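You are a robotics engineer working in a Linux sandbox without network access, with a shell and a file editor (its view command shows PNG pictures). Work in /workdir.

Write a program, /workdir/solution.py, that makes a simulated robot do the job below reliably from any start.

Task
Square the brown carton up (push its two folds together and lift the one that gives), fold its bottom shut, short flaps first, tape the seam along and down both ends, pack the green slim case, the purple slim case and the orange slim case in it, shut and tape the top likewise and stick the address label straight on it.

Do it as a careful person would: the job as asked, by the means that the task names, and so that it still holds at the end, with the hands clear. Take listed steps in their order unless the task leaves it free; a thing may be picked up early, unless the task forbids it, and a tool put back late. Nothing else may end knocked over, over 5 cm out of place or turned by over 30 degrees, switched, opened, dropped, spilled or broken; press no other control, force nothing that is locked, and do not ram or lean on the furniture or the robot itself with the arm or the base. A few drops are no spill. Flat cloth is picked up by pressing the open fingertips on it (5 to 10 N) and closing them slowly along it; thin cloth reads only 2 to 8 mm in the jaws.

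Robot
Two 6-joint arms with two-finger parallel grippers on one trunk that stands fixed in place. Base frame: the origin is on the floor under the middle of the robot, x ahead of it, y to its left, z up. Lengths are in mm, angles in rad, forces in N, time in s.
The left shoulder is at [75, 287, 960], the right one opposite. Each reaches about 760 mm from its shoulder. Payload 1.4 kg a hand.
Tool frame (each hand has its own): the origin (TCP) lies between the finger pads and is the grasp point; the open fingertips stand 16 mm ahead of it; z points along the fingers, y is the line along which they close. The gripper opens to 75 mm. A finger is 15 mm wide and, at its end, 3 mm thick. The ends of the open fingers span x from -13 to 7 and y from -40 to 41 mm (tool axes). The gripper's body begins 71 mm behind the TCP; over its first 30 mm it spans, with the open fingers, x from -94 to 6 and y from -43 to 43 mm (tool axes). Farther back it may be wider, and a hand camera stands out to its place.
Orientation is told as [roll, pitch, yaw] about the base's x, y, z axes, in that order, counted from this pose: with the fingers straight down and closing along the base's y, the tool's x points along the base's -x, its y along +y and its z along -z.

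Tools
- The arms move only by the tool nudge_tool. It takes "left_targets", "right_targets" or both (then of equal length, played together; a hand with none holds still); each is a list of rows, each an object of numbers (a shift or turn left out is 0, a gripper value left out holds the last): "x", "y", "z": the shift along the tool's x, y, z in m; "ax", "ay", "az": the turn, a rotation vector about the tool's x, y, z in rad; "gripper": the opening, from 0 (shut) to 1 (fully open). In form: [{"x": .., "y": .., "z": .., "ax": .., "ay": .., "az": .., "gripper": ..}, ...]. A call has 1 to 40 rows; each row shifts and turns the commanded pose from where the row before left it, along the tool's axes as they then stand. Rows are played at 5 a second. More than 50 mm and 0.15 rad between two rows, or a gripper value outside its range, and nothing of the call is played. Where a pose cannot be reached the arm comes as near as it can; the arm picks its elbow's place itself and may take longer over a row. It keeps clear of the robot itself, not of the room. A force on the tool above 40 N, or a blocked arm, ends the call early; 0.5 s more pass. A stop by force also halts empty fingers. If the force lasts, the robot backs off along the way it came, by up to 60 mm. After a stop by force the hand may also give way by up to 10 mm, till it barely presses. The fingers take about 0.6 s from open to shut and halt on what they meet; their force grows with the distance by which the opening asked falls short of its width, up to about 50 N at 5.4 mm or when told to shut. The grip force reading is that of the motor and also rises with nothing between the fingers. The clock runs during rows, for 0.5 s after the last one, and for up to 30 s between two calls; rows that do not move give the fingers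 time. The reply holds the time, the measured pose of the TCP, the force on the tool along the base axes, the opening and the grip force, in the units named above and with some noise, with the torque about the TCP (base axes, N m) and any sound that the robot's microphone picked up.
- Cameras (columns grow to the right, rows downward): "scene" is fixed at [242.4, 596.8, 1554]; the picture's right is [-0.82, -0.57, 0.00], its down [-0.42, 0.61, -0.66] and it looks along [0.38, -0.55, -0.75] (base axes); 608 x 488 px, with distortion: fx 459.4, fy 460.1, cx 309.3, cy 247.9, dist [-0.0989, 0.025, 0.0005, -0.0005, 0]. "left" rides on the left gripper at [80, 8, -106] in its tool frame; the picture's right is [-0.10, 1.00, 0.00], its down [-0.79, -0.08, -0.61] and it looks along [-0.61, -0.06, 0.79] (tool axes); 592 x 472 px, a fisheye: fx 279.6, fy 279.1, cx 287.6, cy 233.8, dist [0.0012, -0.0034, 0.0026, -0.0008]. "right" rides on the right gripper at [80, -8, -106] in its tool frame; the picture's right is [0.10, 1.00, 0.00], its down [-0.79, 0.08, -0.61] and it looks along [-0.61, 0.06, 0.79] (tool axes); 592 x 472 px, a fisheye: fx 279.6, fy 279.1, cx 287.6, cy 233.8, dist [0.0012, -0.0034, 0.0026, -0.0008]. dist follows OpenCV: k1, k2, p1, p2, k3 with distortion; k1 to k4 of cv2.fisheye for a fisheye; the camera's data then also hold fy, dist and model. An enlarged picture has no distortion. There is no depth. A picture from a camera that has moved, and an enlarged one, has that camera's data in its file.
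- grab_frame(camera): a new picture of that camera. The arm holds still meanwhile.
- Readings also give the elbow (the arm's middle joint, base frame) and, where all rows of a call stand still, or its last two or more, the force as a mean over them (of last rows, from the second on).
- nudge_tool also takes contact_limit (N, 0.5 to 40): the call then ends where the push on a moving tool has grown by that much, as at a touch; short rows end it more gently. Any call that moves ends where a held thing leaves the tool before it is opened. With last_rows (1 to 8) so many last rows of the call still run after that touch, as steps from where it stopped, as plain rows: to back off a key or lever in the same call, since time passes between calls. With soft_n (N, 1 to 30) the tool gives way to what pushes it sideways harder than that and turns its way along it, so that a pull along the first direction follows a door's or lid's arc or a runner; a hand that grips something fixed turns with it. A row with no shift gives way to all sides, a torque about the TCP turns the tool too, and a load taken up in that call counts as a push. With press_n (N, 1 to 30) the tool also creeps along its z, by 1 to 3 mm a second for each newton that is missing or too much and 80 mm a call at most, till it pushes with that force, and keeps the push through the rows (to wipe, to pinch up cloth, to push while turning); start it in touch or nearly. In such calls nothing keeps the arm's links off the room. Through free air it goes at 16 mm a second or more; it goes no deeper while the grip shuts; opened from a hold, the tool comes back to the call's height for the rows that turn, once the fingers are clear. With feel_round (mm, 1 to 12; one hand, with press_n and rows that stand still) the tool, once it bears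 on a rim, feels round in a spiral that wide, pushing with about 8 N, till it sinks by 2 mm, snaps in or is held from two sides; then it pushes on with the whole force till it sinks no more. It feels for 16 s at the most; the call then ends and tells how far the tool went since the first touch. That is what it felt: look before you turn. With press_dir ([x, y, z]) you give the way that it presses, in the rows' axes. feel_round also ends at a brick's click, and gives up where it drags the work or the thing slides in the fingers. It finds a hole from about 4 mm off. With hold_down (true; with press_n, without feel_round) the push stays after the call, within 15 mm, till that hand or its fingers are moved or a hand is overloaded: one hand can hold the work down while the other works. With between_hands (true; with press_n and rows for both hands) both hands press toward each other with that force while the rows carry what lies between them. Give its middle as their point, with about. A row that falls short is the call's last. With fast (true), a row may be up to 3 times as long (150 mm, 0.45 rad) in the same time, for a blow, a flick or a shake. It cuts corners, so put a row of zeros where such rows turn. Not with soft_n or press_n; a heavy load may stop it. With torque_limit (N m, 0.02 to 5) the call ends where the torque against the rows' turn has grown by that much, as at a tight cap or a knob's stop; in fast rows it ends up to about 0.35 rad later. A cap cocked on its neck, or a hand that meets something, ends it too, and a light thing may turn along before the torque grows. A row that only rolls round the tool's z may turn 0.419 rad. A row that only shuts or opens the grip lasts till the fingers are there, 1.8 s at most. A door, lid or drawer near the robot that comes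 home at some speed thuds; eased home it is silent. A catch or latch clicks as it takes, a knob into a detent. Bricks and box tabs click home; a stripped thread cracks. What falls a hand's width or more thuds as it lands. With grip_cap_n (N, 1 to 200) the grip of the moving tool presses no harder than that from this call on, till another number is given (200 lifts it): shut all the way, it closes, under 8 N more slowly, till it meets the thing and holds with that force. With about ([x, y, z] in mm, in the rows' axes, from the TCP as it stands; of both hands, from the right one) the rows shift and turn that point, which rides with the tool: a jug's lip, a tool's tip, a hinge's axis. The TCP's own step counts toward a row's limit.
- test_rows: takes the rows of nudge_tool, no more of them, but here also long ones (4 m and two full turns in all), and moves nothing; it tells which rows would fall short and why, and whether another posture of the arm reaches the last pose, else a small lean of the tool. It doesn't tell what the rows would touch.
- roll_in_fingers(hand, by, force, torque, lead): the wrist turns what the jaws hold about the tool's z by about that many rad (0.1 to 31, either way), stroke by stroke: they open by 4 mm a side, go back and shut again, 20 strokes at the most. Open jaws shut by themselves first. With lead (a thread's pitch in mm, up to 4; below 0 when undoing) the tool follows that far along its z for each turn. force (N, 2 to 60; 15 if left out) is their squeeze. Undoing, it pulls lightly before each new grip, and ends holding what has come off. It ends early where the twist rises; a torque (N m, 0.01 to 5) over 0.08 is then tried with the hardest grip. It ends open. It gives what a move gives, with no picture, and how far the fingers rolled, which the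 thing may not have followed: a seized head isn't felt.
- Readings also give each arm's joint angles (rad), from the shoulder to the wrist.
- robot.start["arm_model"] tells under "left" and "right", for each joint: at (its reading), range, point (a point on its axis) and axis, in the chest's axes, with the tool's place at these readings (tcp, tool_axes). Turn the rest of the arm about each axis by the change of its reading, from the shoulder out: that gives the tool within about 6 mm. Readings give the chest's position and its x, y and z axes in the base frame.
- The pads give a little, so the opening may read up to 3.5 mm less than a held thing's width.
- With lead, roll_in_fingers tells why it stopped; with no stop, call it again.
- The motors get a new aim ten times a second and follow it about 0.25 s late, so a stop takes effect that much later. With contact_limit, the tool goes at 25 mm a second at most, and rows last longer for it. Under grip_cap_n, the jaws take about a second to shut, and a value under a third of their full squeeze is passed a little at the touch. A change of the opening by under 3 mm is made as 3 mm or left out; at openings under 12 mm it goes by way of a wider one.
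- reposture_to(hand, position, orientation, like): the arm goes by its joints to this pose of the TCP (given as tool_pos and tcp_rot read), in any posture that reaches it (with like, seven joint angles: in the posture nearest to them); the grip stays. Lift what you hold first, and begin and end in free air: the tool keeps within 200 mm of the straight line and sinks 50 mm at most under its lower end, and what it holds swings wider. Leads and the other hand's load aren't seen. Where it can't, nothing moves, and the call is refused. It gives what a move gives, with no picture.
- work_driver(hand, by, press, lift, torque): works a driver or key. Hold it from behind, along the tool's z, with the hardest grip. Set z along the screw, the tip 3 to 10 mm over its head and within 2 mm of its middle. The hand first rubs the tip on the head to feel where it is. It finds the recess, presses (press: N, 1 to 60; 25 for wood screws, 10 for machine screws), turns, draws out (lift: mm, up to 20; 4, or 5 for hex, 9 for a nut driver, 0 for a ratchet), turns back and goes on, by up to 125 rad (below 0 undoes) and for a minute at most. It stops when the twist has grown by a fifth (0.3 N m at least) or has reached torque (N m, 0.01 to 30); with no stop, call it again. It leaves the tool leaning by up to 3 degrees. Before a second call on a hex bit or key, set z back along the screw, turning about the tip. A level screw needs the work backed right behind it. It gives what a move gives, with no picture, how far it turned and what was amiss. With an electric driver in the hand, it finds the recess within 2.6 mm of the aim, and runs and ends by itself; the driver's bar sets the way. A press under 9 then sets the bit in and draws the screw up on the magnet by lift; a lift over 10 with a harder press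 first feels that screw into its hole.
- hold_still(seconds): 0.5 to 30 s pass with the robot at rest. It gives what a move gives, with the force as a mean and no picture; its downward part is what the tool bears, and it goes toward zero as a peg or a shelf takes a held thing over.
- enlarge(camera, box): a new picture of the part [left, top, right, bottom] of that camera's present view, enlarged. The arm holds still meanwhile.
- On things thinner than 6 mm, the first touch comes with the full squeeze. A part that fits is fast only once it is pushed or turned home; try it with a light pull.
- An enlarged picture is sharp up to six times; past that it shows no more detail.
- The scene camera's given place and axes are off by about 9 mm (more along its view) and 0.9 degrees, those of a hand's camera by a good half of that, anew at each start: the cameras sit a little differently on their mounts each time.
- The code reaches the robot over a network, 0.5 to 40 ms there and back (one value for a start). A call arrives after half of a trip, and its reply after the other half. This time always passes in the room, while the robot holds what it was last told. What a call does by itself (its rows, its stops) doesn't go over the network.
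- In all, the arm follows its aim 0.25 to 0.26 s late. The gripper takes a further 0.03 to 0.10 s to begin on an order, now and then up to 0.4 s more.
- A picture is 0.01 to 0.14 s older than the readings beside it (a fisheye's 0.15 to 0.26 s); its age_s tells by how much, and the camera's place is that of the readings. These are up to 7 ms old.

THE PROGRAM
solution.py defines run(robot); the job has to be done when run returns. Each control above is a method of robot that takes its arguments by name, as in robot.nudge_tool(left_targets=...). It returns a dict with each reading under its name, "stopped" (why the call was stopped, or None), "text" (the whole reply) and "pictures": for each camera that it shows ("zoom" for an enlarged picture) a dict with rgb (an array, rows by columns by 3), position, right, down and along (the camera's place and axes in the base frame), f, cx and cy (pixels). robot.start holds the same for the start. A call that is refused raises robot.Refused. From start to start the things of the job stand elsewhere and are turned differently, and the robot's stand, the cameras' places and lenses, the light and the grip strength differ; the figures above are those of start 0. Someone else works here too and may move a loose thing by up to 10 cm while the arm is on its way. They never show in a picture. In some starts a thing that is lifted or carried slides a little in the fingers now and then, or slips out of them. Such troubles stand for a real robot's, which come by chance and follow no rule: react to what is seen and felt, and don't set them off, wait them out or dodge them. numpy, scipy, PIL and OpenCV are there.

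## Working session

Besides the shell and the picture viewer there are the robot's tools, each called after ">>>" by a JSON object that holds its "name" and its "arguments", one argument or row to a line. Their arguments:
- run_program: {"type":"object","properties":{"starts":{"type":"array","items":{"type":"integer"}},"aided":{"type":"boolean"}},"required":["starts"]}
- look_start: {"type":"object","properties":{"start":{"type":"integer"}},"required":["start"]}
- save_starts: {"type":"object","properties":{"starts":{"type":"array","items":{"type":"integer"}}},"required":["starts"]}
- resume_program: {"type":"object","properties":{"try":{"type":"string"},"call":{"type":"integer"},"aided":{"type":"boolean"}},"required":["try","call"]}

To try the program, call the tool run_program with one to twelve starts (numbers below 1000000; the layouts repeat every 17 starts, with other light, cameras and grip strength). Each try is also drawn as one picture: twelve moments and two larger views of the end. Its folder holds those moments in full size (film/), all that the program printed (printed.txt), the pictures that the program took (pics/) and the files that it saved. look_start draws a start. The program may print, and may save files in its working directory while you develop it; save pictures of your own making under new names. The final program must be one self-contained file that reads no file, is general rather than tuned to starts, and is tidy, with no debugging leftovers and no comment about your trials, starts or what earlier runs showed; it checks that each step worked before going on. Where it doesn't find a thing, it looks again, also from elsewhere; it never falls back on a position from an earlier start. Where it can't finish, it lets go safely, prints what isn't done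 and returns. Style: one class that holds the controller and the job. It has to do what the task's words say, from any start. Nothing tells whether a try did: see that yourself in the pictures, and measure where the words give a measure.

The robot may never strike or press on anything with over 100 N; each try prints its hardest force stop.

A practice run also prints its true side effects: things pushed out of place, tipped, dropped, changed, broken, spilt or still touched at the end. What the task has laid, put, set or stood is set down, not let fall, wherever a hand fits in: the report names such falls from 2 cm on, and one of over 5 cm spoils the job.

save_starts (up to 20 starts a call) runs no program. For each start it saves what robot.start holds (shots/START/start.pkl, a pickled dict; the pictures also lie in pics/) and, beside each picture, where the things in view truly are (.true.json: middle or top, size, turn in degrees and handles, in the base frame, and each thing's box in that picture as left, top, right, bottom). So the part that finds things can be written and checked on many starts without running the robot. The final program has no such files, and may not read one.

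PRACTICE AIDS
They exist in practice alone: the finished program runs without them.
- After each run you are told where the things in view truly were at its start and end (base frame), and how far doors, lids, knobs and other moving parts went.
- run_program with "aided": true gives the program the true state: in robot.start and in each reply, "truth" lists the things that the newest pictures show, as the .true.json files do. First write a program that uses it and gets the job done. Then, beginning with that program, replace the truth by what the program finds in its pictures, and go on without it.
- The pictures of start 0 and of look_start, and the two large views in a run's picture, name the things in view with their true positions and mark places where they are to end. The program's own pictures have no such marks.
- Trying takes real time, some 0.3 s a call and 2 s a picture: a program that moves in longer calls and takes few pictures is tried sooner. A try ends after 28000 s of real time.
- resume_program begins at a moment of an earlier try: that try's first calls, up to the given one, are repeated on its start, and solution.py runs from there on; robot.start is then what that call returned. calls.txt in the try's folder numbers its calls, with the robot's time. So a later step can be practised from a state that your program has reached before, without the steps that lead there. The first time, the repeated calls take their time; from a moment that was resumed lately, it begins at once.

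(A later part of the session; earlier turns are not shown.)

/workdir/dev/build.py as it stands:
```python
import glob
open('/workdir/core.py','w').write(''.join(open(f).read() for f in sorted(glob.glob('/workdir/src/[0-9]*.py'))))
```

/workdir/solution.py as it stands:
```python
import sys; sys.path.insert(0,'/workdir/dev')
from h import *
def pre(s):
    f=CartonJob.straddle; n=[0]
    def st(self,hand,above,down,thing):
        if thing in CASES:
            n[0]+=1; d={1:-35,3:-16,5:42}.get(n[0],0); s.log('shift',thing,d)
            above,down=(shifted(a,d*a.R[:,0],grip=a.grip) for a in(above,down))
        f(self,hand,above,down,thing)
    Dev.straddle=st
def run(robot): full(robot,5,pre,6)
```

```bash
cd /workdir; cat runs/126_start80/log.txt | cut -c1-220; grep -n "put_case_back" runs/126_start80/trace.txt | cut -c1-170
```

```text
resumed ('122_start80', 466) 0.37
shift green case -35
    case in fingers green case [37.2 -2.6 -1. ] [0.83, 0.84, 0.78] [25,-14,0]
ERR #524 the green case lies badly in the fingers ['put_case:1630'] TRUE [399,34,792,-2] B l90 r90 f90 b90 sq90 T l0 r1 f-1 b-0
    case in fingers green case [43.1 -3.  -4. ] [0.72, 0.75, 0.65] [31,-11,-2]
CK 540 let_go TRUE [399,34,792,-2] B l90 r90 f90 b90 sq90 T l0 r1 f-1 b-0 t832
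shift green case 0
    case in fingers green case [-2.5 -5.6  0. ] [0.75, 0.78, 0.72] [-13,-15,-2]
shift purple case -16
    case in fingers purple case [17.5  1.5  2.4] [0.77, 0.8, 0.74] [8,-15,6]
  #623>> the right forearm leant on something, up to 7 N
  #624>> the right forearm leant on something, up to 7 N
shift orange case 0
    case in fingers orange case [-0.6 -4.5  1. ] [0.77, 0.8, 0.76] [-13,-14,1]
CK 699 pack TRUE [399,56,792,-7] B l90 r90 f90 b90 sq90 T l-1 r-1 f-1 b-0 t1029
CK 726 job TRUE [399,56,792,-7] B l90 r90 f90 b90 sq90 T l-1 r-1 f-1 b-0 t1065
61:#531 t816 put_case_back:1618<let_go:1841<g:143 r p[344,-146,991] e[-2,2,1] r[0,0,0] F[1,0,-1] g52 m0.46
63:#535 t820 put_case_back:1621<let_go:1841<g:143 r p[308,-216,871] e[-1,3,-1] r[1,0,0] F[0,-1,0] g51 m0.56
64:#536 t824 put_case_back:1622<let_go:1841<g:143 r p[305,-218,753] e[-4,1,3] r[0,1,0] F[1,-1,-4] g51 m0.59
65:#537 t826 put_case_back:1623<let_go:1841<g:143 r p[308,-217,748] e[-2,2,-1] r[1,0,0] F[0,0,1] g68 m0.59
66:#538 t827 put_case_back:1624<let_go:1841<g:143 r p[311,-217,863] e[2,2,1] r[1,-1,0] F[0,0,-1] g68 m0.60
```

```bash
cd /workdir; python3 dev/build.py; cp core.py solution.py; cp core.py dev/clean127.py; python3 -c "import solution"; wc -l solution.py
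```

```text
1881 solution.py
```

>>> {"name": "run_program", "arguments": {
  "starts": [97,100,102,103,104,105,106,107,108,109,111,112]
}}

```text
start 97: the program ran to its end; ended at 1430 s after 946 calls; force stops 0; side effects: none; picture: runs/127_start97/film.png
truly, at the start (base frame, mm): brown carton middle [471.0, 208.0, 742.0], turned -73.0 degrees; green slim case middle [318.0, -255.0, 759.0], turned 87.0 degrees; brown carton inside top [428.0, 195.0, 828.0], turned -73.0 degrees; purple slim case middle [437.0, -316.0, 759.0], turned -121.0 degrees; orange slim case middle [492.0, -133.0, 759.0], turned 26.0 degrees; address label middle [651.0, -179.0, 815.0], turned -50.0 degrees; brown carton front bottom flap middle [381.0, 181.0, 742.0], turned to 0.0 degrees (shut 90.0, open 0.0); brown carton left bottom flap middle [378.0, 206.0, 749.0], turned to 0.0 degrees (shut 90.0, open 0.0); brown carton back bottom flap middle [431.0, 18.0, 752.0], turned to 0.0 degrees (shut 90.0, open 0.0); brown carton left wall middle [464.0, 232.0, 749.0], turned to 2.0 degrees (shut 90.0, open 0.0); brown carton back wall middle [520.0, 45.0, 752.0], turned to 178.0 degrees (shut 90.0, open 0.0); brown carton left top flap middle [550.0, 258.0, 749.0], turned to 0.0 degrees (shut 90.0, open 0.0); brown carton front top flap middle [561.0, 235.0, 742.0], turned to 0.0 degrees (shut 90.0, open 0.0); brown carton back top flap middle [610.0, 73.0, 752.0], turned to 0.0 degrees (shut 90.0, open 0.0); label feeder middle [671.0, -162.0, 777.0], turned -50.0 degrees
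truly, at the end (base frame, mm): brown carton middle [363.0, 126.0, 792.0], turned 23.0 degrees; address label middle [381.0, 75.0, 845.0], turned -65.0 degrees; brown carton left top flap middle [333.0, 19.0, 839.0], turned to 89.9 degrees (shut 90.0, open 0.0); brown carton left wall middle [293.0, 3.0, 792.0], turned to 90.2 degrees (shut 90.0, open 0.0); brown carton back top flap middle [412.0, 6.0, 843.0], turned to 90.1 degrees (shut 90.0, open 0.0); brown carton back wall middle [429.0, -34.0, 792.0], turned to 89.8 degrees (shut 90.0, open 0.0); red tape gun middle [494.0, 501.0, 769.0], turned 18.0 degrees; brown carton front top flap middle [380.0, 87.0, 843.0], turned to 90.1 degrees (shut 90.0, open 0.0); brown carton right top flap middle [459.0, 73.0, 839.0], turned to 89.9 degrees (shut 90.0, open 0.0)
truly, parts that move: brown carton front bottom flap turns from 90 (shut) to 0 (open) degrees: 0 at the start, -7.4 to 90.3 on the way, 90 at the end; brown carton left bottom flap turns from 90 (shut) to 0 (open) degrees: 0 at the start, -0.1 to 112.9 on the way, 89.7 at the end; brown carton back bottom flap turns from 90 (shut) to 0 (open) degrees: 0 at the start, -6.9 to 90.3 on the way, 90 at the end; brown carton left wall turns from 90 (shut) to 0 (open) degrees: 2 at the start, 2 to 134.7 on the way, 90.2 at the end; brown carton back wall turns from 90 (shut) to 0 (open) degrees: 178 at the start, 45.3 to 178 on the way, 89.8 at the end; brown carton left top flap turns from 90 (shut) to 0 (open) degrees: 0 at the start, -0.9 to 114.3 on the way, 89.9 at the end; brown carton front top flap turns from 90 (shut) to 0 (open) degrees: 0 at the start, -7.9 to 90.3 on the way, 90.1 at the end; brown carton back top flap turns from 90 (shut) to 0 (open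) degrees: 0 at the start, -7.1 to 90.3 on the way, 90.1 at the end
The carton is packed, taped and labelled.

start 100: the program ran to its end; ended at 1592 s after 1084 calls; force stops 0; side effects: none; picture: runs/127_start100/film.png
truly, at the start (base frame, mm): brown carton middle [447.0, 240.0, 742.0], turned -103.0 degrees; green slim case middle [306.0, -162.0, 759.0], turned -98.0 degrees; brown carton inside top [404.0, 250.0, 828.0], turned -103.0 degrees; purple slim case middle [440.0, -188.0, 759.0], turned -172.0 degrees; orange slim case middle [641.0, 48.0, 759.0], turned -72.0 degrees; address label middle [625.0, -177.0, 815.0], turned -114.0 degrees; brown carton back bottom flap middle [319.0, 95.0, 752.0], turned to 0.0 degrees (shut 90.0, open 0.0); brown carton right bottom flap middle [317.0, 69.0, 745.0], turned to -0.0 degrees (shut 90.0, open 0.0); brown carton back wall middle [410.0, 74.0, 752.0], turned to 178.0 degrees (shut 90.0, open 0.0); brown carton right wall middle [405.0, 50.0, 745.0], turned to 2.0 degrees (shut 90.0, open 0.0); brown carton front bottom flap middle [356.0, 261.0, 742.0], turned to 0.0 degrees (shut 90.0, open 0.0); brown carton left bottom flap middle [365.0, 284.0, 749.0], turned to 0.0 degrees (shut 90.0, open 0.0); brown carton left wall middle [453.0, 265.0, 749.0], turned to 2.0 degrees (shut 90.0, open 0.0); brown carton back top flap middle [502.0, 54.0, 752.0], turned to 0.0 degrees (shut 90.0, open 0.0); brown carton right top flap middle [493.0, 30.0, 745.0], turned to -0.0 degrees (shut 90.0, open 0.0); brown carton front top flap middle [539.0, 220.0, 742.0], turned to 0.0 degrees (shut 90.0, open 0.0)
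truly, at the end (base frame, mm): brown carton middle [339.0, 166.0, 792.0], turned 27.0 degrees; address label middle [356.0, 122.0, 845.0], turned -62.0 degrees; brown carton left top flap middle [317.0, 58.0, 839.0], turned to 89.9 degrees (shut 90.0, open 0.0); brown carton left wall middle [279.0, 38.0, 792.0], turned to 89.9 degrees (shut 90.0, open 0.0); brown carton back top flap middle [398.0, 50.0, 843.0], turned to 90.1 degrees (shut 90.0, open 0.0); brown carton back wall middle [418.0, 12.0, 792.0], turned to 90.1 degrees (shut 90.0, open 0.0); brown carton front top flap middle [358.0, 128.0, 843.0], turned to 90.2 degrees (shut 90.0, open 0.0); red tape gun middle [504.0, 503.0, 769.0], turned 20.0 degrees
truly, parts that move: brown carton back bottom flap turns from 90 (shut) to 0 (open) degrees: 0 at the start, -5.1 to 90.3 on the way, 90 at the end; brown carton right bottom flap turns from 90 (shut) to 0 (open) degrees: -0 at the start, -0.1 to 125.1 on the way, 89.7 at the end; brown carton back wall turns from 90 (shut) to 0 (open) degrees: 178 at the start, 45 to 178 on the way, 90.1 at the end; brown carton right wall turns from 90 (shut) to 0 (open) degrees: 2 at the start, 2 to 135 on the way, 89.9 at the end; brown carton front bottom flap turns from 90 (shut) to 0 (open) degrees: 0 at the start, -5.1 to 90.3 on the way, 90 at the end; brown carton left bottom flap turns from 90 (shut) to 0 (open) degrees: 0 at the start, -0.9 to 116.3 on the way, 89.7 at the end; brown carton left wall turns from 90 (shut) to 0 (open) degrees: 2 at the start, 2 to 135 on the way, 89.9 at the end; brown carton back top flap turns from 90 (shut) to 0 (open) degrees: 0 at the start, -6.8 to 90.3 on the way, 90.1 at the end
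The carton is packed, taped and labelled.

start 102: the program ran to its end; ended at 1363 s after 894 calls; force stops 0; side effects: none; picture: runs/127_start102/film.png
truly, at the start (base frame, mm): brown carton middle [535.0, 235.0, 742.0], turned -90.0 degrees; green slim case middle [399.0, -202.0, 759.0], turned -61.0 degrees; brown carton inside top [490.0, 235.0, 828.0], turned -90.0 degrees; purple slim case middle [501.0, -175.0, 759.0], turned -90.0 degrees; orange slim case middle [604.0, -195.0, 759.0], turned 71.0 degrees; address label middle [705.0, -180.0, 815.0], turned -90.0 degrees; brown carton back bottom flap middle [441.0, 65.0, 752.0], turned to 0.0 degrees (shut 90.0, open 0.0); brown carton front bottom flap middle [441.0, 235.0, 742.0], turned to 0.0 degrees (shut 90.0, open 0.0); brown carton left bottom flap middle [445.0, 260.0, 749.0], turned to 0.0 degrees (shut 90.0, open 0.0); brown carton back wall middle [535.0, 65.0, 752.0], turned to 178.0 degrees (shut 90.0, open 0.0); brown carton left wall middle [535.0, 260.0, 749.0], turned to 2.0 degrees (shut 90.0, open 0.0); brown carton back top flap middle [629.0, 65.0, 752.0], turned to 0.0 degrees (shut 90.0, open 0.0); brown carton front top flap middle [629.0, 235.0, 742.0], turned to 0.0 degrees (shut 90.0, open 0.0); brown carton left top flap middle [625.0, 260.0, 749.0], turned to 0.0 degrees (shut 90.0, open 0.0)
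truly, at the end (base frame, mm): brown carton middle [381.0, 127.0, 792.0], turned 31.0 degrees; address label middle [403.0, 88.0, 845.0], turned -60.0 degrees; brown carton left top flap middle [367.0, 17.0, 839.0], turned to 89.9 degrees (shut 90.0, open 0.0); brown carton left wall middle [330.0, -5.0, 792.0], turned to 90.4 degrees (shut 90.0, open 0.0); brown carton back top flap middle [447.0, 15.0, 843.0], turned to 89.8 degrees (shut 90.0, open 0.0); brown carton back wall middle [470.0, -22.0, 792.0], turned to 89.6 degrees (shut 90.0, open 0.0); brown carton front top flap middle [403.0, 90.0, 843.0], turned to 90.1 degrees (shut 90.0, open 0.0); brown carton right top flap middle [484.0, 88.0, 839.0], turned to 89.9 degrees (shut 90.0, open 0.0)
truly, parts that move: brown carton back bottom flap turns from 90 (shut) to 0 (open) degrees: 0 at the start, -5.7 to 90.3 on the way, 90 at the end; brown carton front bottom flap turns from 90 (shut) to 0 (open) degrees: 0 at the start, -6.5 to 90.3 on the way, 90 at the end; brown carton left bottom flap turns from 90 (shut) to 0 (open) degrees: 0 at the start, -0.2 to 113.8 on the way, 89.7 at the end; brown carton back wall turns from 90 (shut) to 0 (open) degrees: 178 at the start, 46.3 to 178 on the way, 89.6 at the end; brown carton left wall turns from 90 (shut) to 0 (open) degrees: 2 at the start, 2 to 133.7 on the way, 90.4 at the end; brown carton back top flap turns from 90 (shut) to 0 (open) degrees: 0 at the start, -6.2 to 90.3 on the way, 89.8 at the end; brown carton front top flap turns from 90 (shut) to 0 (open) degrees: 0 at the start, -7.3 to 90.3 on the way, 90.1 at the end; brown carton left top flap turns from 90 (shut) to 0 (open) degrees: 0 at the start, -0.5 to 120.4 on the way, 89.9 at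 the end
The carton is packed, taped and labelled.

start 103: the program ran to its end; ended at 1403 s after 930 calls; force stops 0; side effects: none; picture: runs/127_start103/film.png
truly, at the start (base frame, mm): green slim case middle [240.0, -240.0, 759.0], turned -87.0 degrees; brown carton inside top [405.0, 193.0, 828.0], turned -86.0 degrees; purple slim case middle [324.0, -247.0, 759.0], turned -86.0 degrees; orange slim case middle [419.0, -191.0, 759.0], turned -74.0 degrees; address label middle [542.0, -197.0, 815.0], turned -119.0 degrees; brown carton back bottom flap middle [369.0, 20.0, 752.0], turned to 0.0 degrees (shut 90.0, open 0.0); brown carton right bottom flap middle [375.0, -4.0, 745.0], turned to -0.0 degrees (shut 90.0, open 0.0); brown carton front bottom flap middle [356.0, 190.0, 742.0], turned to 0.0 degrees (shut 90.0, open 0.0); brown carton left bottom flap middle [358.0, 215.0, 749.0], turned to 0.0 degrees (shut 90.0, open 0.0); label feeder middle [565.0, -210.0, 777.0], turned -119.0 degrees; brown carton back wall middle [462.0, 27.0, 752.0], turned to 178.0 degrees (shut 90.0, open 0.0); brown carton left wall middle [448.0, 222.0, 749.0], turned to 2.0 degrees (shut 90.0, open 0.0); brown carton back top flap middle [556.0, 34.0, 752.0], turned to 0.0 degrees (shut 90.0, open 0.0); brown carton left top flap middle [537.0, 229.0, 749.0], turned to 0.0 degrees (shut 90.0, open 0.0); brown carton front top flap middle [543.0, 204.0, 742.0], turned to 0.0 degrees (shut 90.0, open 0.0)
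truly, at the end (base frame, mm): brown carton middle [353.0, 130.0, 792.0], turned 23.0 degrees; address label middle [370.0, 87.0, 845.0], turned -67.0 degrees; brown carton left top flap middle [324.0, 23.0, 839.0], turned to 89.9 degrees (shut 90.0, open 0.0); brown carton left wall middle [284.0, 7.0, 792.0], turned to 90.1 degrees (shut 90.0, open 0.0); brown carton back top flap middle [403.0, 10.0, 843.0], turned to 90.1 degrees (shut 90.0, open 0.0); brown carton back wall middle [420.0, -30.0, 792.0], turned to 89.9 degrees (shut 90.0, open 0.0); red tape gun middle [503.0, 441.0, 769.0], turned 19.0 degrees; label feeder middle [565.0, -210.0, 777.0], turned -119.0 degrees; brown carton front top flap middle [370.0, 91.0, 843.0], turned to 90.2 degrees (shut 90.0, open 0.0); brown carton right top flap middle [450.0, 77.0, 839.0], turned to 89.9 degrees (shut 90.0, open 0.0)
truly, parts that move: brown carton back bottom flap turns from 90 (shut) to 0 (open) degrees: 0 at the start, -5.9 to 90.3 on the way, 90.1 at the end; brown carton right bottom flap turns from 90 (shut) to 0 (open) degrees: -0 at the start, -0.7 to 122 on the way, 89.9 at the end; brown carton front bottom flap turns from 90 (shut) to 0 (open) degrees: 0 at the start, -5.8 to 90.3 on the way, 90 at the end; brown carton left bottom flap turns from 90 (shut) to 0 (open) degrees: 0 at the start, -1.1 to 113.1 on the way, 89.7 at the end; brown carton back wall turns from 90 (shut) to 0 (open) degrees: 178 at the start, 45 to 178 on the way, 89.9 at the end; brown carton left wall turns from 90 (shut) to 0 (open) degrees: 2 at the start, 2 to 135 on the way, 90.1 at the end; brown carton back top flap turns from 90 (shut) to 0 (open) degrees: 0 at the start, -5.8 to 90.3 on the way, 90.1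 at the end; brown carton left top flap turns from 90 (shut) to 0 (open) degrees: 0 at the start, -0.7 to 116.4 on the way, 89.9 at the end
Trouble: the tape gun slipped in the fingers.
The carton is packed, taped and labelled.

start 104: the program ran to its end; ended at 1780 s after 1155 calls; force stops 0; side effects: none; picture: runs/127_start104/film.png
truly, at the start (base frame, mm): brown carton middle [356.0, 221.0, 742.0], turned -66.0 degrees; green slim case middle [278.0, -229.0, 759.0], turned -87.0 degrees; brown carton inside top [316.0, 202.0, 828.0], turned -66.0 degrees; purple slim case middle [351.0, -175.0, 759.0], turned -90.0 degrees; orange slim case middle [428.0, -169.0, 759.0], turned 81.0 degrees; address label middle [542.0, -159.0, 815.0], turned -107.0 degrees; brown carton back bottom flap middle [340.0, 27.0, 752.0], turned to 0.0 degrees (shut 90.0, open 0.0); brown carton front bottom flap middle [271.0, 182.0, 742.0], turned to 0.0 degrees (shut 90.0, open 0.0); brown carton back wall middle [426.0, 66.0, 752.0], turned to 178.0 degrees (shut 90.0, open 0.0); brown carton left bottom flap middle [264.0, 206.0, 749.0], turned to 0.0 degrees (shut 90.0, open 0.0); brown carton left wall middle [346.0, 243.0, 749.0], turned to 2.0 degrees (shut 90.0, open 0.0); brown carton back top flap middle [512.0, 104.0, 752.0], turned to 0.0 degrees (shut 90.0, open 0.0); label feeder middle [566.0, -167.0, 777.0], turned -107.0 degrees; brown carton front top flap middle [442.0, 259.0, 742.0], turned to 0.0 degrees (shut 90.0, open 0.0); brown carton left top flap middle [428.0, 280.0, 749.0], turned to 0.0 degrees (shut 90.0, open 0.0); leaflet middle [690.0, 188.0, 873.0], turned -84.0 degrees
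truly, at the end (base frame, mm): brown carton middle [335.0, 138.0, 792.0], turned 30.0 degrees; address label middle [542.0, -159.0, 815.0], turned -107.0 degrees; brown carton back top flap middle [406.0, 15.0, 872.0], turned to 47.7 degrees (shut 90.0, open 0.0); brown carton left top flap middle [319.0, 28.0, 841.0], turned to 87.5 degrees (shut 90.0, open 0.0); brown carton left wall middle [281.0, 7.0, 792.0], turned to 89.9 degrees (shut 90.0, open 0.0); brown carton back wall middle [421.0, -13.0, 792.0], turned to 90.1 degrees (shut 90.0, open 0.0); red tape gun middle [421.0, 497.0, 769.0], turned -1.0 degrees; label feeder middle [566.0, -167.0, 777.0], turned -107.0 degrees; brown carton front top flap middle [352.0, 108.0, 870.0], turned to 52.2 degrees (shut 90.0, open 0.0); brown carton right top flap middle [438.0, 96.0, 841.0], turned to 87.5 degrees (shut 90.0, open 0.0)
truly, parts that move: brown carton back bottom flap turns from 90 (shut) to 0 (open) degrees: 0 at the start, -5.9 to 90.3 on the way, 90 at the end; brown carton front bottom flap turns from 90 (shut) to 0 (open) degrees: 0 at the start, -6 to 90.3 on the way, 90 at the end; brown carton back wall turns from 90 (shut) to 0 (open) degrees: 178 at the start, 45 to 178 on the way, 90.1 at the end; brown carton left bottom flap turns from 90 (shut) to 0 (open) degrees: 0 at the start, -0.6 to 115.7 on the way, 89.7 at the end; brown carton left wall turns from 90 (shut) to 0 (open) degrees: 2 at the start, 2 to 135 on the way, 89.9 at the end; brown carton back top flap turns from 90 (shut) to 0 (open) degrees: 0 at the start, -5.6 to 90.3 on the way, 47.7 at the end; brown carton front top flap turns from 90 (shut) to 0 (open) degrees: 0 at the start, -6.5 to 90.3 on the way, 52.2 at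 the end; brown carton left top flap turns from 90 (shut) to 0 (open) degrees: 0 at the start, -1.5 to 119.9 on the way, 87.5 at the end
Trouble: the hand did not get down round the tape gun.
Trouble: a thing kept moving.
Trouble: a thing kept moving.
Trouble: a thing kept moving.
Trouble: the tape gun slipped in the fingers.
Trouble: the hand did not get down round the tape gun.
Not done: shutting and taping the top, sticking the label on.

start 105: the program ran to its end; ended at 884 s after 553 calls; force stops 0; side effects: none; picture: runs/127_start105/film.png
truly, at the start (base frame, mm): brown carton middle [466.0, 136.0, 742.0], turned -83.0 degrees; green slim case middle [365.0, -257.0, 759.0], turned -88.0 degrees; brown carton inside top [422.0, 130.0, 828.0], turned -83.0 degrees; purple slim case middle [467.0, -264.0, 759.0], turned -88.0 degrees; orange slim case middle [626.0, -216.0, 759.0], turned 99.0 degrees; address label middle [720.0, -280.0, 815.0], turned -88.0 degrees; brown carton front bottom flap middle [373.0, 124.0, 742.0], turned to 0.0 degrees (shut 90.0, open 0.0); brown carton left bottom flap middle [374.0, 150.0, 749.0], turned to 0.0 degrees (shut 90.0, open 0.0); brown carton back bottom flap middle [393.0, -44.0, 752.0], turned to 0.0 degrees (shut 90.0, open 0.0); brown carton back wall middle [487.0, -33.0, 752.0], turned to 178.0 degrees (shut 90.0, open 0.0); brown carton left wall middle [463.0, 161.0, 749.0], turned to 2.0 degrees (shut 90.0, open 0.0); brown carton back top flap middle [580.0, -22.0, 752.0], turned to 0.0 degrees (shut 90.0, open 0.0); brown carton left top flap middle [552.0, 172.0, 749.0], turned to 0.0 degrees (shut 90.0, open 0.0); brown carton front top flap middle [559.0, 147.0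, 742.0], turned to 0.0 degrees (shut 90.0, open 0.0)
truly, at the end (base frame, mm): brown carton middle [386.0, 125.0, 876.0], turned -156.0 degrees; green slim case middle [365.0, -257.0, 759.0], turned -88.0 degrees; purple slim case middle [467.0, -264.0, 759.0], turned -88.0 degrees; orange slim case middle [626.0, -216.0, 759.0], turned 99.0 degrees; address label middle [720.0, -280.0, 815.0], turned -88.0 degrees; brown carton right wall middle [319.0, 0.0, 876.0], turned to 90.0 degrees (shut 90.0, open 0.0); brown carton right bottom flap middle [358.0, 18.0, 925.0], turned to 87.5 degrees (shut 90.0, open 0.0); brown carton back bottom flap middle [443.0, -5.0, 956.0], turned to 47.8 degrees (shut 90.0, open 0.0); brown carton back wall middle [456.0, -34.0, 876.0], turned to 90.0 degrees (shut 90.0, open 0.0); brown carton right top flap middle [320.0, 1.0, 787.0], turned to 1.1 degrees (shut 90.0, open 0.0); brown carton back top flap middle [456.0, -33.0, 783.0], turned to 2.1 degrees (shut 90.0, open 0.0); brown carton front bottom flap middle [400.0, 94.0, 954.0], turned to 52.1 degrees (shut 90.0, open 0.0); brown carton left bottom flap middle [484.0, 73.0, 925.0], turned to 87.4 degrees (shut 90.0, open 0.0); red tape gun middle [508.0, 388.0, 769.0], turned 16.0 degrees; brown carton front top flap middle [387.0, 124.0, 783.0], turned to 1.4 degrees (shut 90.0, open 0.0)
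truly, parts that move: brown carton front bottom flap turns from 90 (shut) to 0 (open) degrees: 0 at the start, -6 to 90.3 on the way, 52.1 at the end; brown carton left bottom flap turns from 90 (shut) to 0 (open) degrees: 0 at the start, -0.8 to 111.9 on the way, 87.4 at the end; brown carton back bottom flap turns from 90 (shut) to 0 (open) degrees: 0 at the start, -5.5 to 90.3 on the way, 47.8 at the end; brown carton back wall turns from 90 (shut) to 0 (open) degrees: 178 at the start, 45 to 178 on the way, 90 at the end; brown carton left wall turns from 90 (shut) to 0 (open) degrees: 2 at the start, 2 to 135 on the way, 90 at the end; brown carton back top flap turns from 90 (shut) to 0 (open) degrees: 0 at the start, -1 to 12 on the way, 2.1 at the end; brown carton left top flap turns from 90 (shut) to 0 (open) degrees: 0 at the start, 0 to 0 on the way, 0 at the end; brown carton front top flap turns from 90 (shut) to 0 (open) degrees: 0 at the start, -2.9 to 2.9 on the way, 1.4 at the end
Trouble: the tape gun slipped in the fingers.
Trouble: the tape gun slipped in the fingers.
Trouble: the tape gun slipped in the fingers.
Trouble: the tape gun slipped in the fingers.
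Not done: shutting and taping the bottom, turning the carton over, packing the cases, shutting and taping the top, sticking the label on.

start 106: the program ran to its end; ended at 1332 s after 886 calls; force stops 0; side effects: none; picture: runs/127_start106/film.png
truly, at the start (base frame, mm): brown carton middle [435.0, 235.0, 742.0], turned -90.0 degrees; green slim case middle [317.0, -175.0, 759.0], turned -90.0 degrees; brown carton inside top [390.0, 235.0, 828.0], turned -90.0 degrees; purple slim case middle [401.0, -175.0, 759.0], turned -90.0 degrees; orange slim case middle [485.0, -175.0, 759.0], turned -90.0 degrees; address label middle [605.0, -180.0, 815.0], turned -90.0 degrees; brown carton right bottom flap middle [345.0, 40.0, 745.0], turned to -0.0 degrees (shut 90.0, open 0.0); brown carton back bottom flap middle [341.0, 65.0, 752.0], turned to 0.0 degrees (shut 90.0, open 0.0); brown carton back wall middle [435.0, 65.0, 752.0], turned to 178.0 degrees (shut 90.0, open 0.0); brown carton front bottom flap middle [341.0, 235.0, 742.0], turned to 0.0 degrees (shut 90.0, open 0.0); brown carton left bottom flap middle [345.0, 260.0, 749.0], turned to 0.0 degrees (shut 90.0, open 0.0); brown carton back top flap middle [529.0, 65.0, 752.0], turned to 0.0 degrees (shut 90.0, open 0.0); brown carton left wall middle [435.0, 260.0, 749.0], turned to 2.0 degrees (shut 90.0, open 0.0); label feeder middle [631.0, -180.0, 777.0], turned -90.0 degrees; brown carton front top flap middle [529.0, 235.0, 742.0], turned to 0.0 degrees (shut 90.0, open 0.0); brown carton left top flap middle [525.0, 260.0, 749.0], turned to 0.0 degrees (shut 90.0, open 0.0)
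truly, at the end (base frame, mm): brown carton middle [350.0, 138.0, 792.0], turned 24.0 degrees; address label middle [367.0, 97.0, 845.0], turned -67.0 degrees; brown carton left top flap middle [322.0, 31.0, 839.0], turned to 89.9 degrees (shut 90.0, open 0.0); brown carton left wall middle [282.0, 14.0, 792.0], turned to 90.0 degrees (shut 90.0, open 0.0); brown carton back top flap middle [402.0, 19.0, 843.0], turned to 90.1 degrees (shut 90.0, open 0.0); brown carton back wall middle [420.0, -21.0, 792.0], turned to 90.0 degrees (shut 90.0, open 0.0); red tape gun middle [466.0, 482.0, 769.0], turned 10.0 degrees; brown carton front top flap middle [367.0, 99.0, 843.0], turned to 90.1 degrees (shut 90.0, open 0.0); brown carton right top flap middle [447.0, 87.0, 839.0], turned to 89.9 degrees (shut 90.0, open 0.0); label feeder middle [631.0, -180.0, 777.0], turned -90.0 degrees
truly, parts that move: brown carton right bottom flap turns from 90 (shut) to 0 (open) degrees: -0 at the start, -0.1 to 122.1 on the way, 89.7 at the end; brown carton back bottom flap turns from 90 (shut) to 0 (open) degrees: 0 at the start, -5.2 to 90.3 on the way, 90 at the end; brown carton back wall turns from 90 (shut) to 0 (open) degrees: 178 at the start, 45 to 178 on the way, 90 at the end; brown carton front bottom flap turns from 90 (shut) to 0 (open) degrees: 0 at the start, -6.3 to 90.3 on the way, 90 at the end; brown carton left bottom flap turns from 90 (shut) to 0 (open) degrees: 0 at the start, -1.1 to 114.3 on the way, 89.7 at the end; brown carton back top flap turns from 90 (shut) to 0 (open) degrees: 0 at the start, -5.7 to 90.3 on the way, 90.1 at the end; brown carton left wall turns from 90 (shut) to 0 (open) degrees: 2 at the start, 2 to 135 on the way, 90 at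 the end; brown carton front top flap turns from 90 (shut) to 0 (open) degrees: 0 at the start, -5.9 to 90.3 on the way, 90.1 at the end
The carton is packed, taped and labelled.

start 107: the program ran to its end; ended at 1393 s after 928 calls; force stops 0; side effects: none; picture: runs/127_start107/film.png
truly, at the start (base frame, mm): brown carton middle [489.0, 241.0, 742.0], turned -98.0 degrees; green slim case middle [329.0, -151.0, 759.0], turned -91.0 degrees; brown carton inside top [445.0, 247.0, 828.0], turned -98.0 degrees; purple slim case middle [409.0, -195.0, 759.0], turned -92.0 degrees; orange slim case middle [487.0, -153.0, 759.0], turned -88.0 degrees; address label middle [595.0, -196.0, 815.0], turned -56.0 degrees; brown carton front bottom flap middle [396.0, 254.0, 742.0], turned to 0.0 degrees (shut 90.0, open 0.0); brown carton left bottom flap middle [403.0, 278.0, 749.0], turned to 0.0 degrees (shut 90.0, open 0.0); brown carton back bottom flap middle [373.0, 85.0, 752.0], turned to 0.0 degrees (shut 90.0, open 0.0); brown carton left wall middle [492.0, 266.0, 749.0], turned to 2.0 degrees (shut 90.0, open 0.0); brown carton back wall middle [466.0, 73.0, 752.0], turned to 178.0 degrees (shut 90.0, open 0.0); brown carton left top flap middle [581.0, 255.0, 749.0], turned to 0.0 degrees (shut 90.0, open 0.0); brown carton front top flap middle [582.0, 229.0, 742.0], turned to 0.0 degrees (shut 90.0, open 0.0); brown carton back top flap middle [559.0, 61.0, 752.0], turned to 0.0 degrees (shut 90.0, open 0.0); red tape gun middle [491.0, 510.0, 769.0], turned 16.0 degrees; leaflet middle [746.0, 139.0, 873.0], turned -97.0 degrees
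truly, at the end (base frame, mm): brown carton middle [367.0, 144.0, 792.0], turned 24.0 degrees; address label middle [385.0, 102.0, 845.0], turned -67.0 degrees; brown carton left top flap middle [339.0, 37.0, 839.0], turned to 89.9 degrees (shut 90.0, open 0.0); brown carton left wall middle [299.0, 20.0, 792.0], turned to 90.1 degrees (shut 90.0, open 0.0); brown carton back top flap middle [419.0, 24.0, 843.0], turned to 90.1 degrees (shut 90.0, open 0.0); brown carton back wall middle [436.0, -15.0, 792.0], turned to 89.9 degrees (shut 90.0, open 0.0); red tape gun middle [489.0, 513.0, 769.0], turned 17.0 degrees; brown carton front top flap middle [384.0, 105.0, 843.0], turned to 90.1 degrees (shut 90.0, open 0.0); label feeder middle [616.0, -181.0, 777.0], turned -57.0 degrees; brown carton right top flap middle [464.0, 92.0, 839.0], turned to 89.9 degrees (shut 90.0, open 0.0)
truly, parts that move: brown carton front bottom flap turns from 90 (shut) to 0 (open) degrees: 0 at the start, -5.3 to 90.3 on the way, 90 at the end; brown carton left bottom flap turns from 90 (shut) to 0 (open) degrees: 0 at the start, -1.1 to 114.2 on the way, 89.7 at the end; brown carton back bottom flap turns from 90 (shut) to 0 (open) degrees: 0 at the start, -5.4 to 90.3 on the way, 90 at the end; brown carton left wall turns from 90 (shut) to 0 (open) degrees: 2 at the start, 2 to 134.2 on the way, 90.1 at the end; brown carton back wall turns from 90 (shut) to 0 (open) degrees: 178 at the start, 45.8 to 178 on the way, 89.9 at the end; brown carton left top flap turns from 90 (shut) to 0 (open) degrees: 0 at the start, -3.7 to 117.2 on the way, 89.9 at the end; brown carton front top flap turns from 90 (shut) to 0 (open) degrees: 0 at the start, -6.9 to 90.3 on the way, 90.1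 at the end; brown carton back top flap turns from 90 (shut) to 0 (open) degrees: 0 at the start, -6 to 90.3 on the way, 90.1 at the end
The carton is packed, taped and labelled.

start 108: the program ran to its end; ended at 1314 s after 874 calls; force stops 0; side effects: none; picture: runs/127_start108/film.png
truly, at the start (base frame, mm): brown carton middle [514.0, 188.0, 742.0], turned -97.0 degrees; green slim case middle [299.0, -258.0, 759.0], turned -104.0 degrees; brown carton inside top [470.0, 194.0, 828.0], turned -97.0 degrees; purple slim case middle [405.0, -214.0, 759.0], turned -85.0 degrees; orange slim case middle [536.0, -206.0, 759.0], turned -105.0 degrees; address label middle [666.0, -165.0, 815.0], turned -115.0 degrees; brown carton back bottom flap middle [400.0, 31.0, 752.0], turned to 0.0 degrees (shut 90.0, open 0.0); brown carton right bottom flap middle [401.0, 6.0, 745.0], turned to -0.0 degrees (shut 90.0, open 0.0); brown carton front bottom flap middle [421.0, 200.0, 742.0], turned to 0.0 degrees (shut 90.0, open 0.0); brown carton left bottom flap middle [428.0, 224.0, 749.0], turned to 0.0 degrees (shut 90.0, open 0.0); brown carton back wall middle [493.0, 20.0, 752.0], turned to 178.0 degrees (shut 90.0, open 0.0); brown carton left wall middle [517.0, 213.0, 749.0], turned to 2.0 degrees (shut 90.0, open 0.0); brown carton back top flap middle [586.0, 8.0, 752.0], turned to 0.0 degrees (shut 90.0, open 0.0); brown carton front top flap middle [607.0, 177.0, 742.0], turned to 0.0 degrees (shut 90.0, open 0.0)
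truly, at the end (base frame, mm): brown carton middle [347.0, 137.0, 792.0], turned 28.0 degrees; address label middle [365.0, 96.0, 845.0], turned -62.0 degrees; brown carton left top flap middle [327.0, 28.0, 839.0], turned to 89.9 degrees (shut 90.0, open 0.0); brown carton left wall middle [289.0, 8.0, 792.0], turned to 89.9 degrees (shut 90.0, open 0.0); red tape gun middle [432.0, 494.0, 769.0], turned 22.0 degrees; brown carton back top flap middle [408.0, 21.0, 843.0], turned to 90.1 degrees (shut 90.0, open 0.0); brown carton back wall middle [428.0, -17.0, 792.0], turned to 90.1 degrees (shut 90.0, open 0.0); brown carton front top flap middle [367.0, 99.0, 843.0], turned to 90.2 degrees (shut 90.0, open 0.0); brown carton right top flap middle [448.0, 92.0, 839.0], turned to 89.9 degrees (shut 90.0, open 0.0)
truly, parts that move: brown carton back bottom flap turns from 90 (shut) to 0 (open) degrees: 0 at the start, -6.8 to 90.3 on the way, 90 at the end; brown carton right bottom flap turns from 90 (shut) to 0 (open) degrees: -0 at the start, -0 to 123.8 on the way, 89.8 at the end; brown carton front bottom flap turns from 90 (shut) to 0 (open) degrees: 0 at the start, -5.8 to 90.3 on the way, 90 at the end; brown carton left bottom flap turns from 90 (shut) to 0 (open) degrees: 0 at the start, -1.2 to 113.7 on the way, 89.7 at the end; brown carton back wall turns from 90 (shut) to 0 (open) degrees: 178 at the start, 45 to 178 on the way, 90.1 at the end; brown carton left wall turns from 90 (shut) to 0 (open) degrees: 2 at the start, 2 to 135 on the way, 89.9 at the end; brown carton back top flap turns from 90 (shut) to 0 (open) degrees: 0 at the start, -5.7 to 90.3 on the way, 90.1 at the end; brown carton front top flap turns from 90 (shut) to 0 (open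) degrees: 0 at the start, -6.6 to 90.3 on the way, 90.2 at the end
The carton is packed, taped and labelled.

start 109: the program ran to its end; ended at 1267 s after 822 calls; force stops 0; side effects: none; picture: runs/127_start109/film.png
truly, at the start (base frame, mm): brown carton middle [429.0, 213.0, 742.0], turned -95.0 degrees; green slim case middle [267.0, -225.0, 759.0], turned -90.0 degrees; brown carton inside top [385.0, 217.0, 828.0], turned -95.0 degrees; purple slim case middle [351.0, -225.0, 759.0], turned -90.0 degrees; orange slim case middle [435.0, -225.0, 759.0], turned -90.0 degrees; address label middle [555.0, -230.0, 815.0], turned -90.0 degrees; brown carton back bottom flap middle [320.0, 53.0, 752.0], turned to 0.0 degrees (shut 90.0, open 0.0); brown carton right bottom flap middle [322.0, 28.0, 745.0], turned to -0.0 degrees (shut 90.0, open 0.0); brown carton back wall middle [413.0, 44.0, 752.0], turned to 178.0 degrees (shut 90.0, open 0.0); brown carton front bottom flap middle [336.0, 222.0, 742.0], turned to 0.0 degrees (shut 90.0, open 0.0); brown carton right wall middle [411.0, 19.0, 745.0], turned to 2.0 degrees (shut 90.0, open 0.0); brown carton left bottom flap middle [342.0, 247.0, 749.0], turned to 0.0 degrees (shut 90.0, open 0.0); brown carton left wall middle [432.0, 238.0, 749.0], turned to 2.0 degrees (shut 90.0, open 0.0); brown carton back top flap middle [507.0, 35.0, 752.0], turned to 0.0 degrees (shut 90.0, open 0.0); brown carton right top flap middle [501.0, 11.0, 745.0], turned to -0.0 degrees (shut 90.0, open 0.0); label feeder middle [581.0, -230.0, 777.0], turned -90.0 degrees
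truly, at the end (base frame, mm): brown carton middle [348.0, 140.0, 792.0], turned 25.0 degrees; address label middle [368.0, 98.0, 845.0], turned -64.0 degrees; red tape gun middle [407.0, 436.0, 769.0], turned 13.0 degrees; brown carton left top flap middle [323.0, 32.0, 839.0], turned to 89.9 degrees (shut 90.0, open 0.0); brown carton left wall middle [284.0, 14.0, 792.0], turned to 90.1 degrees (shut 90.0, open 0.0); brown carton back top flap middle [404.0, 22.0, 843.0], turned to 90.0 degrees (shut 90.0, open 0.0); brown carton back wall middle [422.0, -17.0, 792.0], turned to 89.9 degrees (shut 90.0, open 0.0); label feeder middle [581.0, -230.0, 777.0], turned -90.0 degrees; brown carton front top flap middle [367.0, 102.0, 843.0], turned to 90.1 degrees (shut 90.0, open 0.0)
truly, parts that move: brown carton back bottom flap turns from 90 (shut) to 0 (open) degrees: 0 at the start, -7.4 to 90.3 on the way, 90 at the end; brown carton right bottom flap turns from 90 (shut) to 0 (open) degrees: -0 at the start, -1.5 to 122.1 on the way, 89.8 at the end; brown carton back wall turns from 90 (shut) to 0 (open) degrees: 178 at the start, 45.3 to 178 on the way, 89.9 at the end; brown carton front bottom flap turns from 90 (shut) to 0 (open) degrees: 0 at the start, -7.4 to 90.3 on the way, 90 at the end; brown carton right wall turns from 90 (shut) to 0 (open) degrees: 2 at the start, 2 to 134.7 on the way, 90.1 at the end; brown carton left bottom flap turns from 90 (shut) to 0 (open) degrees: 0 at the start, -0.5 to 116.8 on the way, 89.7 at the end; brown carton left wall turns from 90 (shut) to 0 (open) degrees: 2 at the start, 2 to 134.7 on the way, 90.1 at the end; brown carton back top flap turns from 90 (shut) to 0 (open) degrees: 0 at the start, -6.4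 to 90.3 on the way, 90 at the end
The carton is packed, taped and labelled.

start 111: the program ran to its end; ended at 1420 s after 923 calls; force stops 0; side effects: none; picture: runs/127_start111/film.png
truly, at the start (base frame, mm): brown carton middle [520.0, 156.0, 742.0], turned -117.0 degrees; green slim case middle [353.0, -253.0, 759.0], turned -96.0 degrees; brown carton inside top [480.0, 176.0, 828.0], turned -117.0 degrees; purple slim case middle [445.0, -263.0, 759.0], turned -79.0 degrees; orange slim case middle [582.0, -227.0, 759.0], turned -90.0 degrees; address label middle [727.0, -215.0, 815.0], turned -111.0 degrees; brown carton back bottom flap middle [358.0, 48.0, 752.0], turned to 0.0 degrees (shut 90.0, open 0.0); brown carton right wall middle [429.0, -17.0, 745.0], turned to 2.0 degrees (shut 90.0, open 0.0); brown carton right bottom flap middle [350.0, 24.0, 745.0], turned to -0.0 degrees (shut 90.0, open 0.0); brown carton right top flap middle [509.0, -59.0, 745.0], turned to -0.0 degrees (shut 90.0, open 0.0); brown carton back wall middle [441.0, 5.0, 752.0], turned to 178.0 degrees (shut 90.0, open 0.0); brown carton back top flap middle [524.0, -38.0, 752.0], turned to 0.0 degrees (shut 90.0, open 0.0); brown carton front bottom flap middle [436.0, 199.0, 742.0], turned to 0.0 degrees (shut 90.0, open 0.0); brown carton left bottom flap middle [451.0, 220.0, 749.0], turned to 0.0 degrees (shut 90.0, open 0.0); brown carton left wall middle [531.0, 178.0, 749.0], turned to 2.0 degrees (shut 90.0, open 0.0); brown carton front top flap middle [603.0, 113.0, 742.0], turned to 0.0 degrees (shut 90.0, open 0.0)
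truly, at the end (base frame, mm): brown carton middle [359.0, 140.0, 792.0], turned 24.0 degrees; address label middle [376.0, 100.0, 845.0], turned -66.0 degrees; brown carton left top flap middle [331.0, 33.0, 839.0], turned to 89.9 degrees (shut 90.0, open 0.0); brown carton left wall middle [292.0, 15.0, 792.0], turned to 89.7 degrees (shut 90.0, open 0.0); brown carton back top flap middle [412.0, 21.0, 843.0], turned to 89.5 degrees (shut 90.0, open 0.0); brown carton back wall middle [430.0, -19.0, 792.0], turned to 90.3 degrees (shut 90.0, open 0.0); brown carton front top flap middle [376.0, 100.0, 843.0], turned to 90.1 degrees (shut 90.0, open 0.0); brown carton right top flap middle [457.0, 88.0, 839.0], turned to 89.9 degrees (shut 90.0, open 0.0)
truly, parts that move: brown carton back bottom flap turns from 90 (shut) to 0 (open) degrees: 0 at the start, -7.2 to 90.3 on the way, 90 at the end; brown carton right wall turns from 90 (shut) to 0 (open) degrees: 2 at the start, 2 to 135 on the way, 89.7 at the end; brown carton right bottom flap turns from 90 (shut) to 0 (open) degrees: -0 at the start, -0.5 to 120.1 on the way, 89.7 at the end; brown carton right top flap turns from 90 (shut) to 0 (open) degrees: -0 at the start, -2.7 to 115.1 on the way, 89.9 at the end; brown carton back wall turns from 90 (shut) to 0 (open) degrees: 178 at the start, 45 to 178 on the way, 90.3 at the end; brown carton back top flap turns from 90 (shut) to 0 (open) degrees: 0 at the start, -6.4 to 90.3 on the way, 89.5 at the end; brown carton front bottom flap turns from 90 (shut) to 0 (open) degrees: 0 at the start, -6.7 to 90.3 on the way, 90 at the end; brown carton left bottom flap turns from 90 (shut) to 0 (open) degrees: 0 at the start, -0.6 to 117.7 on the way, 89.7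 at the end
Trouble: the tape gun slipped in the fingers.
The carton is packed, taped and labelled.

start 112: the program ran to its end; ended at 1305 s after 857 calls; force stops 0; side effects: none; picture: runs/127_start112/film.png
truly, at the start (base frame, mm): brown carton middle [504.0, 167.0, 742.0], turned -113.0 degrees; green slim case middle [377.0, -252.0, 759.0], turned 94.0 degrees; brown carton inside top [463.0, 184.0, 828.0], turned -113.0 degrees; purple slim case middle [458.0, -203.0, 759.0], turned -85.0 degrees; orange slim case middle [538.0, -222.0, 759.0], turned -88.0 degrees; address label middle [625.0, -260.0, 815.0], turned -83.0 degrees; brown carton back bottom flap middle [352.0, 47.0, 752.0], turned to 0.0 degrees (shut 90.0, open 0.0); brown carton right bottom flap middle [346.0, 22.0, 745.0], turned to -0.0 degrees (shut 90.0, open 0.0); brown carton right wall middle [429.0, -13.0, 745.0], turned to 2.0 degrees (shut 90.0, open 0.0); brown carton back wall middle [439.0, 11.0, 752.0], turned to 178.0 degrees (shut 90.0, open 0.0); brown carton back top flap middle [525.0, -26.0, 752.0], turned to 0.0 degrees (shut 90.0, open 0.0); brown carton front bottom flap middle [418.0, 203.0, 742.0], turned to 0.0 degrees (shut 90.0, open 0.0); brown carton left bottom flap middle [431.0, 225.0, 749.0], turned to 0.0 degrees (shut 90.0, open 0.0); label feeder middle [651.0, -257.0, 777.0], turned -83.0 degrees; brown carton left wall middle [514.0, 190.0, 749.0], turned to 2.0 degrees (shut 90.0, open 0.0); brown carton front top flap middle [591.0, 131.0, 742.0], turned to 0.0 degrees (shut 90.0, open 0.0)
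truly, at the end (base frame, mm): brown carton middle [343.0, 148.0, 792.0], turned 27.0 degrees; address label middle [362.0, 108.0, 845.0], turned -63.0 degrees; brown carton left top flap middle [320.0, 39.0, 839.0], turned to 89.9 degrees (shut 90.0, open 0.0); brown carton left wall middle [281.0, 20.0, 792.0], turned to 90.3 degrees (shut 90.0, open 0.0); brown carton back top flap middle [401.0, 31.0, 843.0], turned to 90.1 degrees (shut 90.0, open 0.0); brown carton back wall middle [420.0, -8.0, 792.0], turned to 89.7 degrees (shut 90.0, open 0.0); brown carton front top flap middle [362.0, 109.0, 843.0], turned to 90.1 degrees (shut 90.0, open 0.0); brown carton right top flap middle [443.0, 101.0, 839.0], turned to 89.9 degrees (shut 90.0, open 0.0)
truly, parts that move: brown carton back bottom flap turns from 90 (shut) to 0 (open) degrees: 0 at the start, -6.8 to 90.3 on the way, 90 at the end; brown carton right bottom flap turns from 90 (shut) to 0 (open) degrees: -0 at the start, -0 to 124.2 on the way, 89.7 at the end; brown carton right wall turns from 90 (shut) to 0 (open) degrees: 2 at the start, 2 to 135 on the way, 90.3 at the end; brown carton back wall turns from 90 (shut) to 0 (open) degrees: 178 at the start, 45 to 178 on the way, 89.7 at the end; brown carton back top flap turns from 90 (shut) to 0 (open) degrees: 0 at the start, -6.5 to 90.3 on the way, 90.1 at the end; brown carton front bottom flap turns from 90 (shut) to 0 (open) degrees: 0 at the start, -6.9 to 90.3 on the way, 90 at the end; brown carton left bottom flap turns from 90 (shut) to 0 (open) degrees: 0 at the start, -0.5 to 114.6 on the way, 89.7 at the end; brown carton left wall turns from 90 (shut) to 0 (open) degrees: 2 at the start, 2 to 135 on the way, 90.3 at the end
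The carton is packed, taped and labelled.
```

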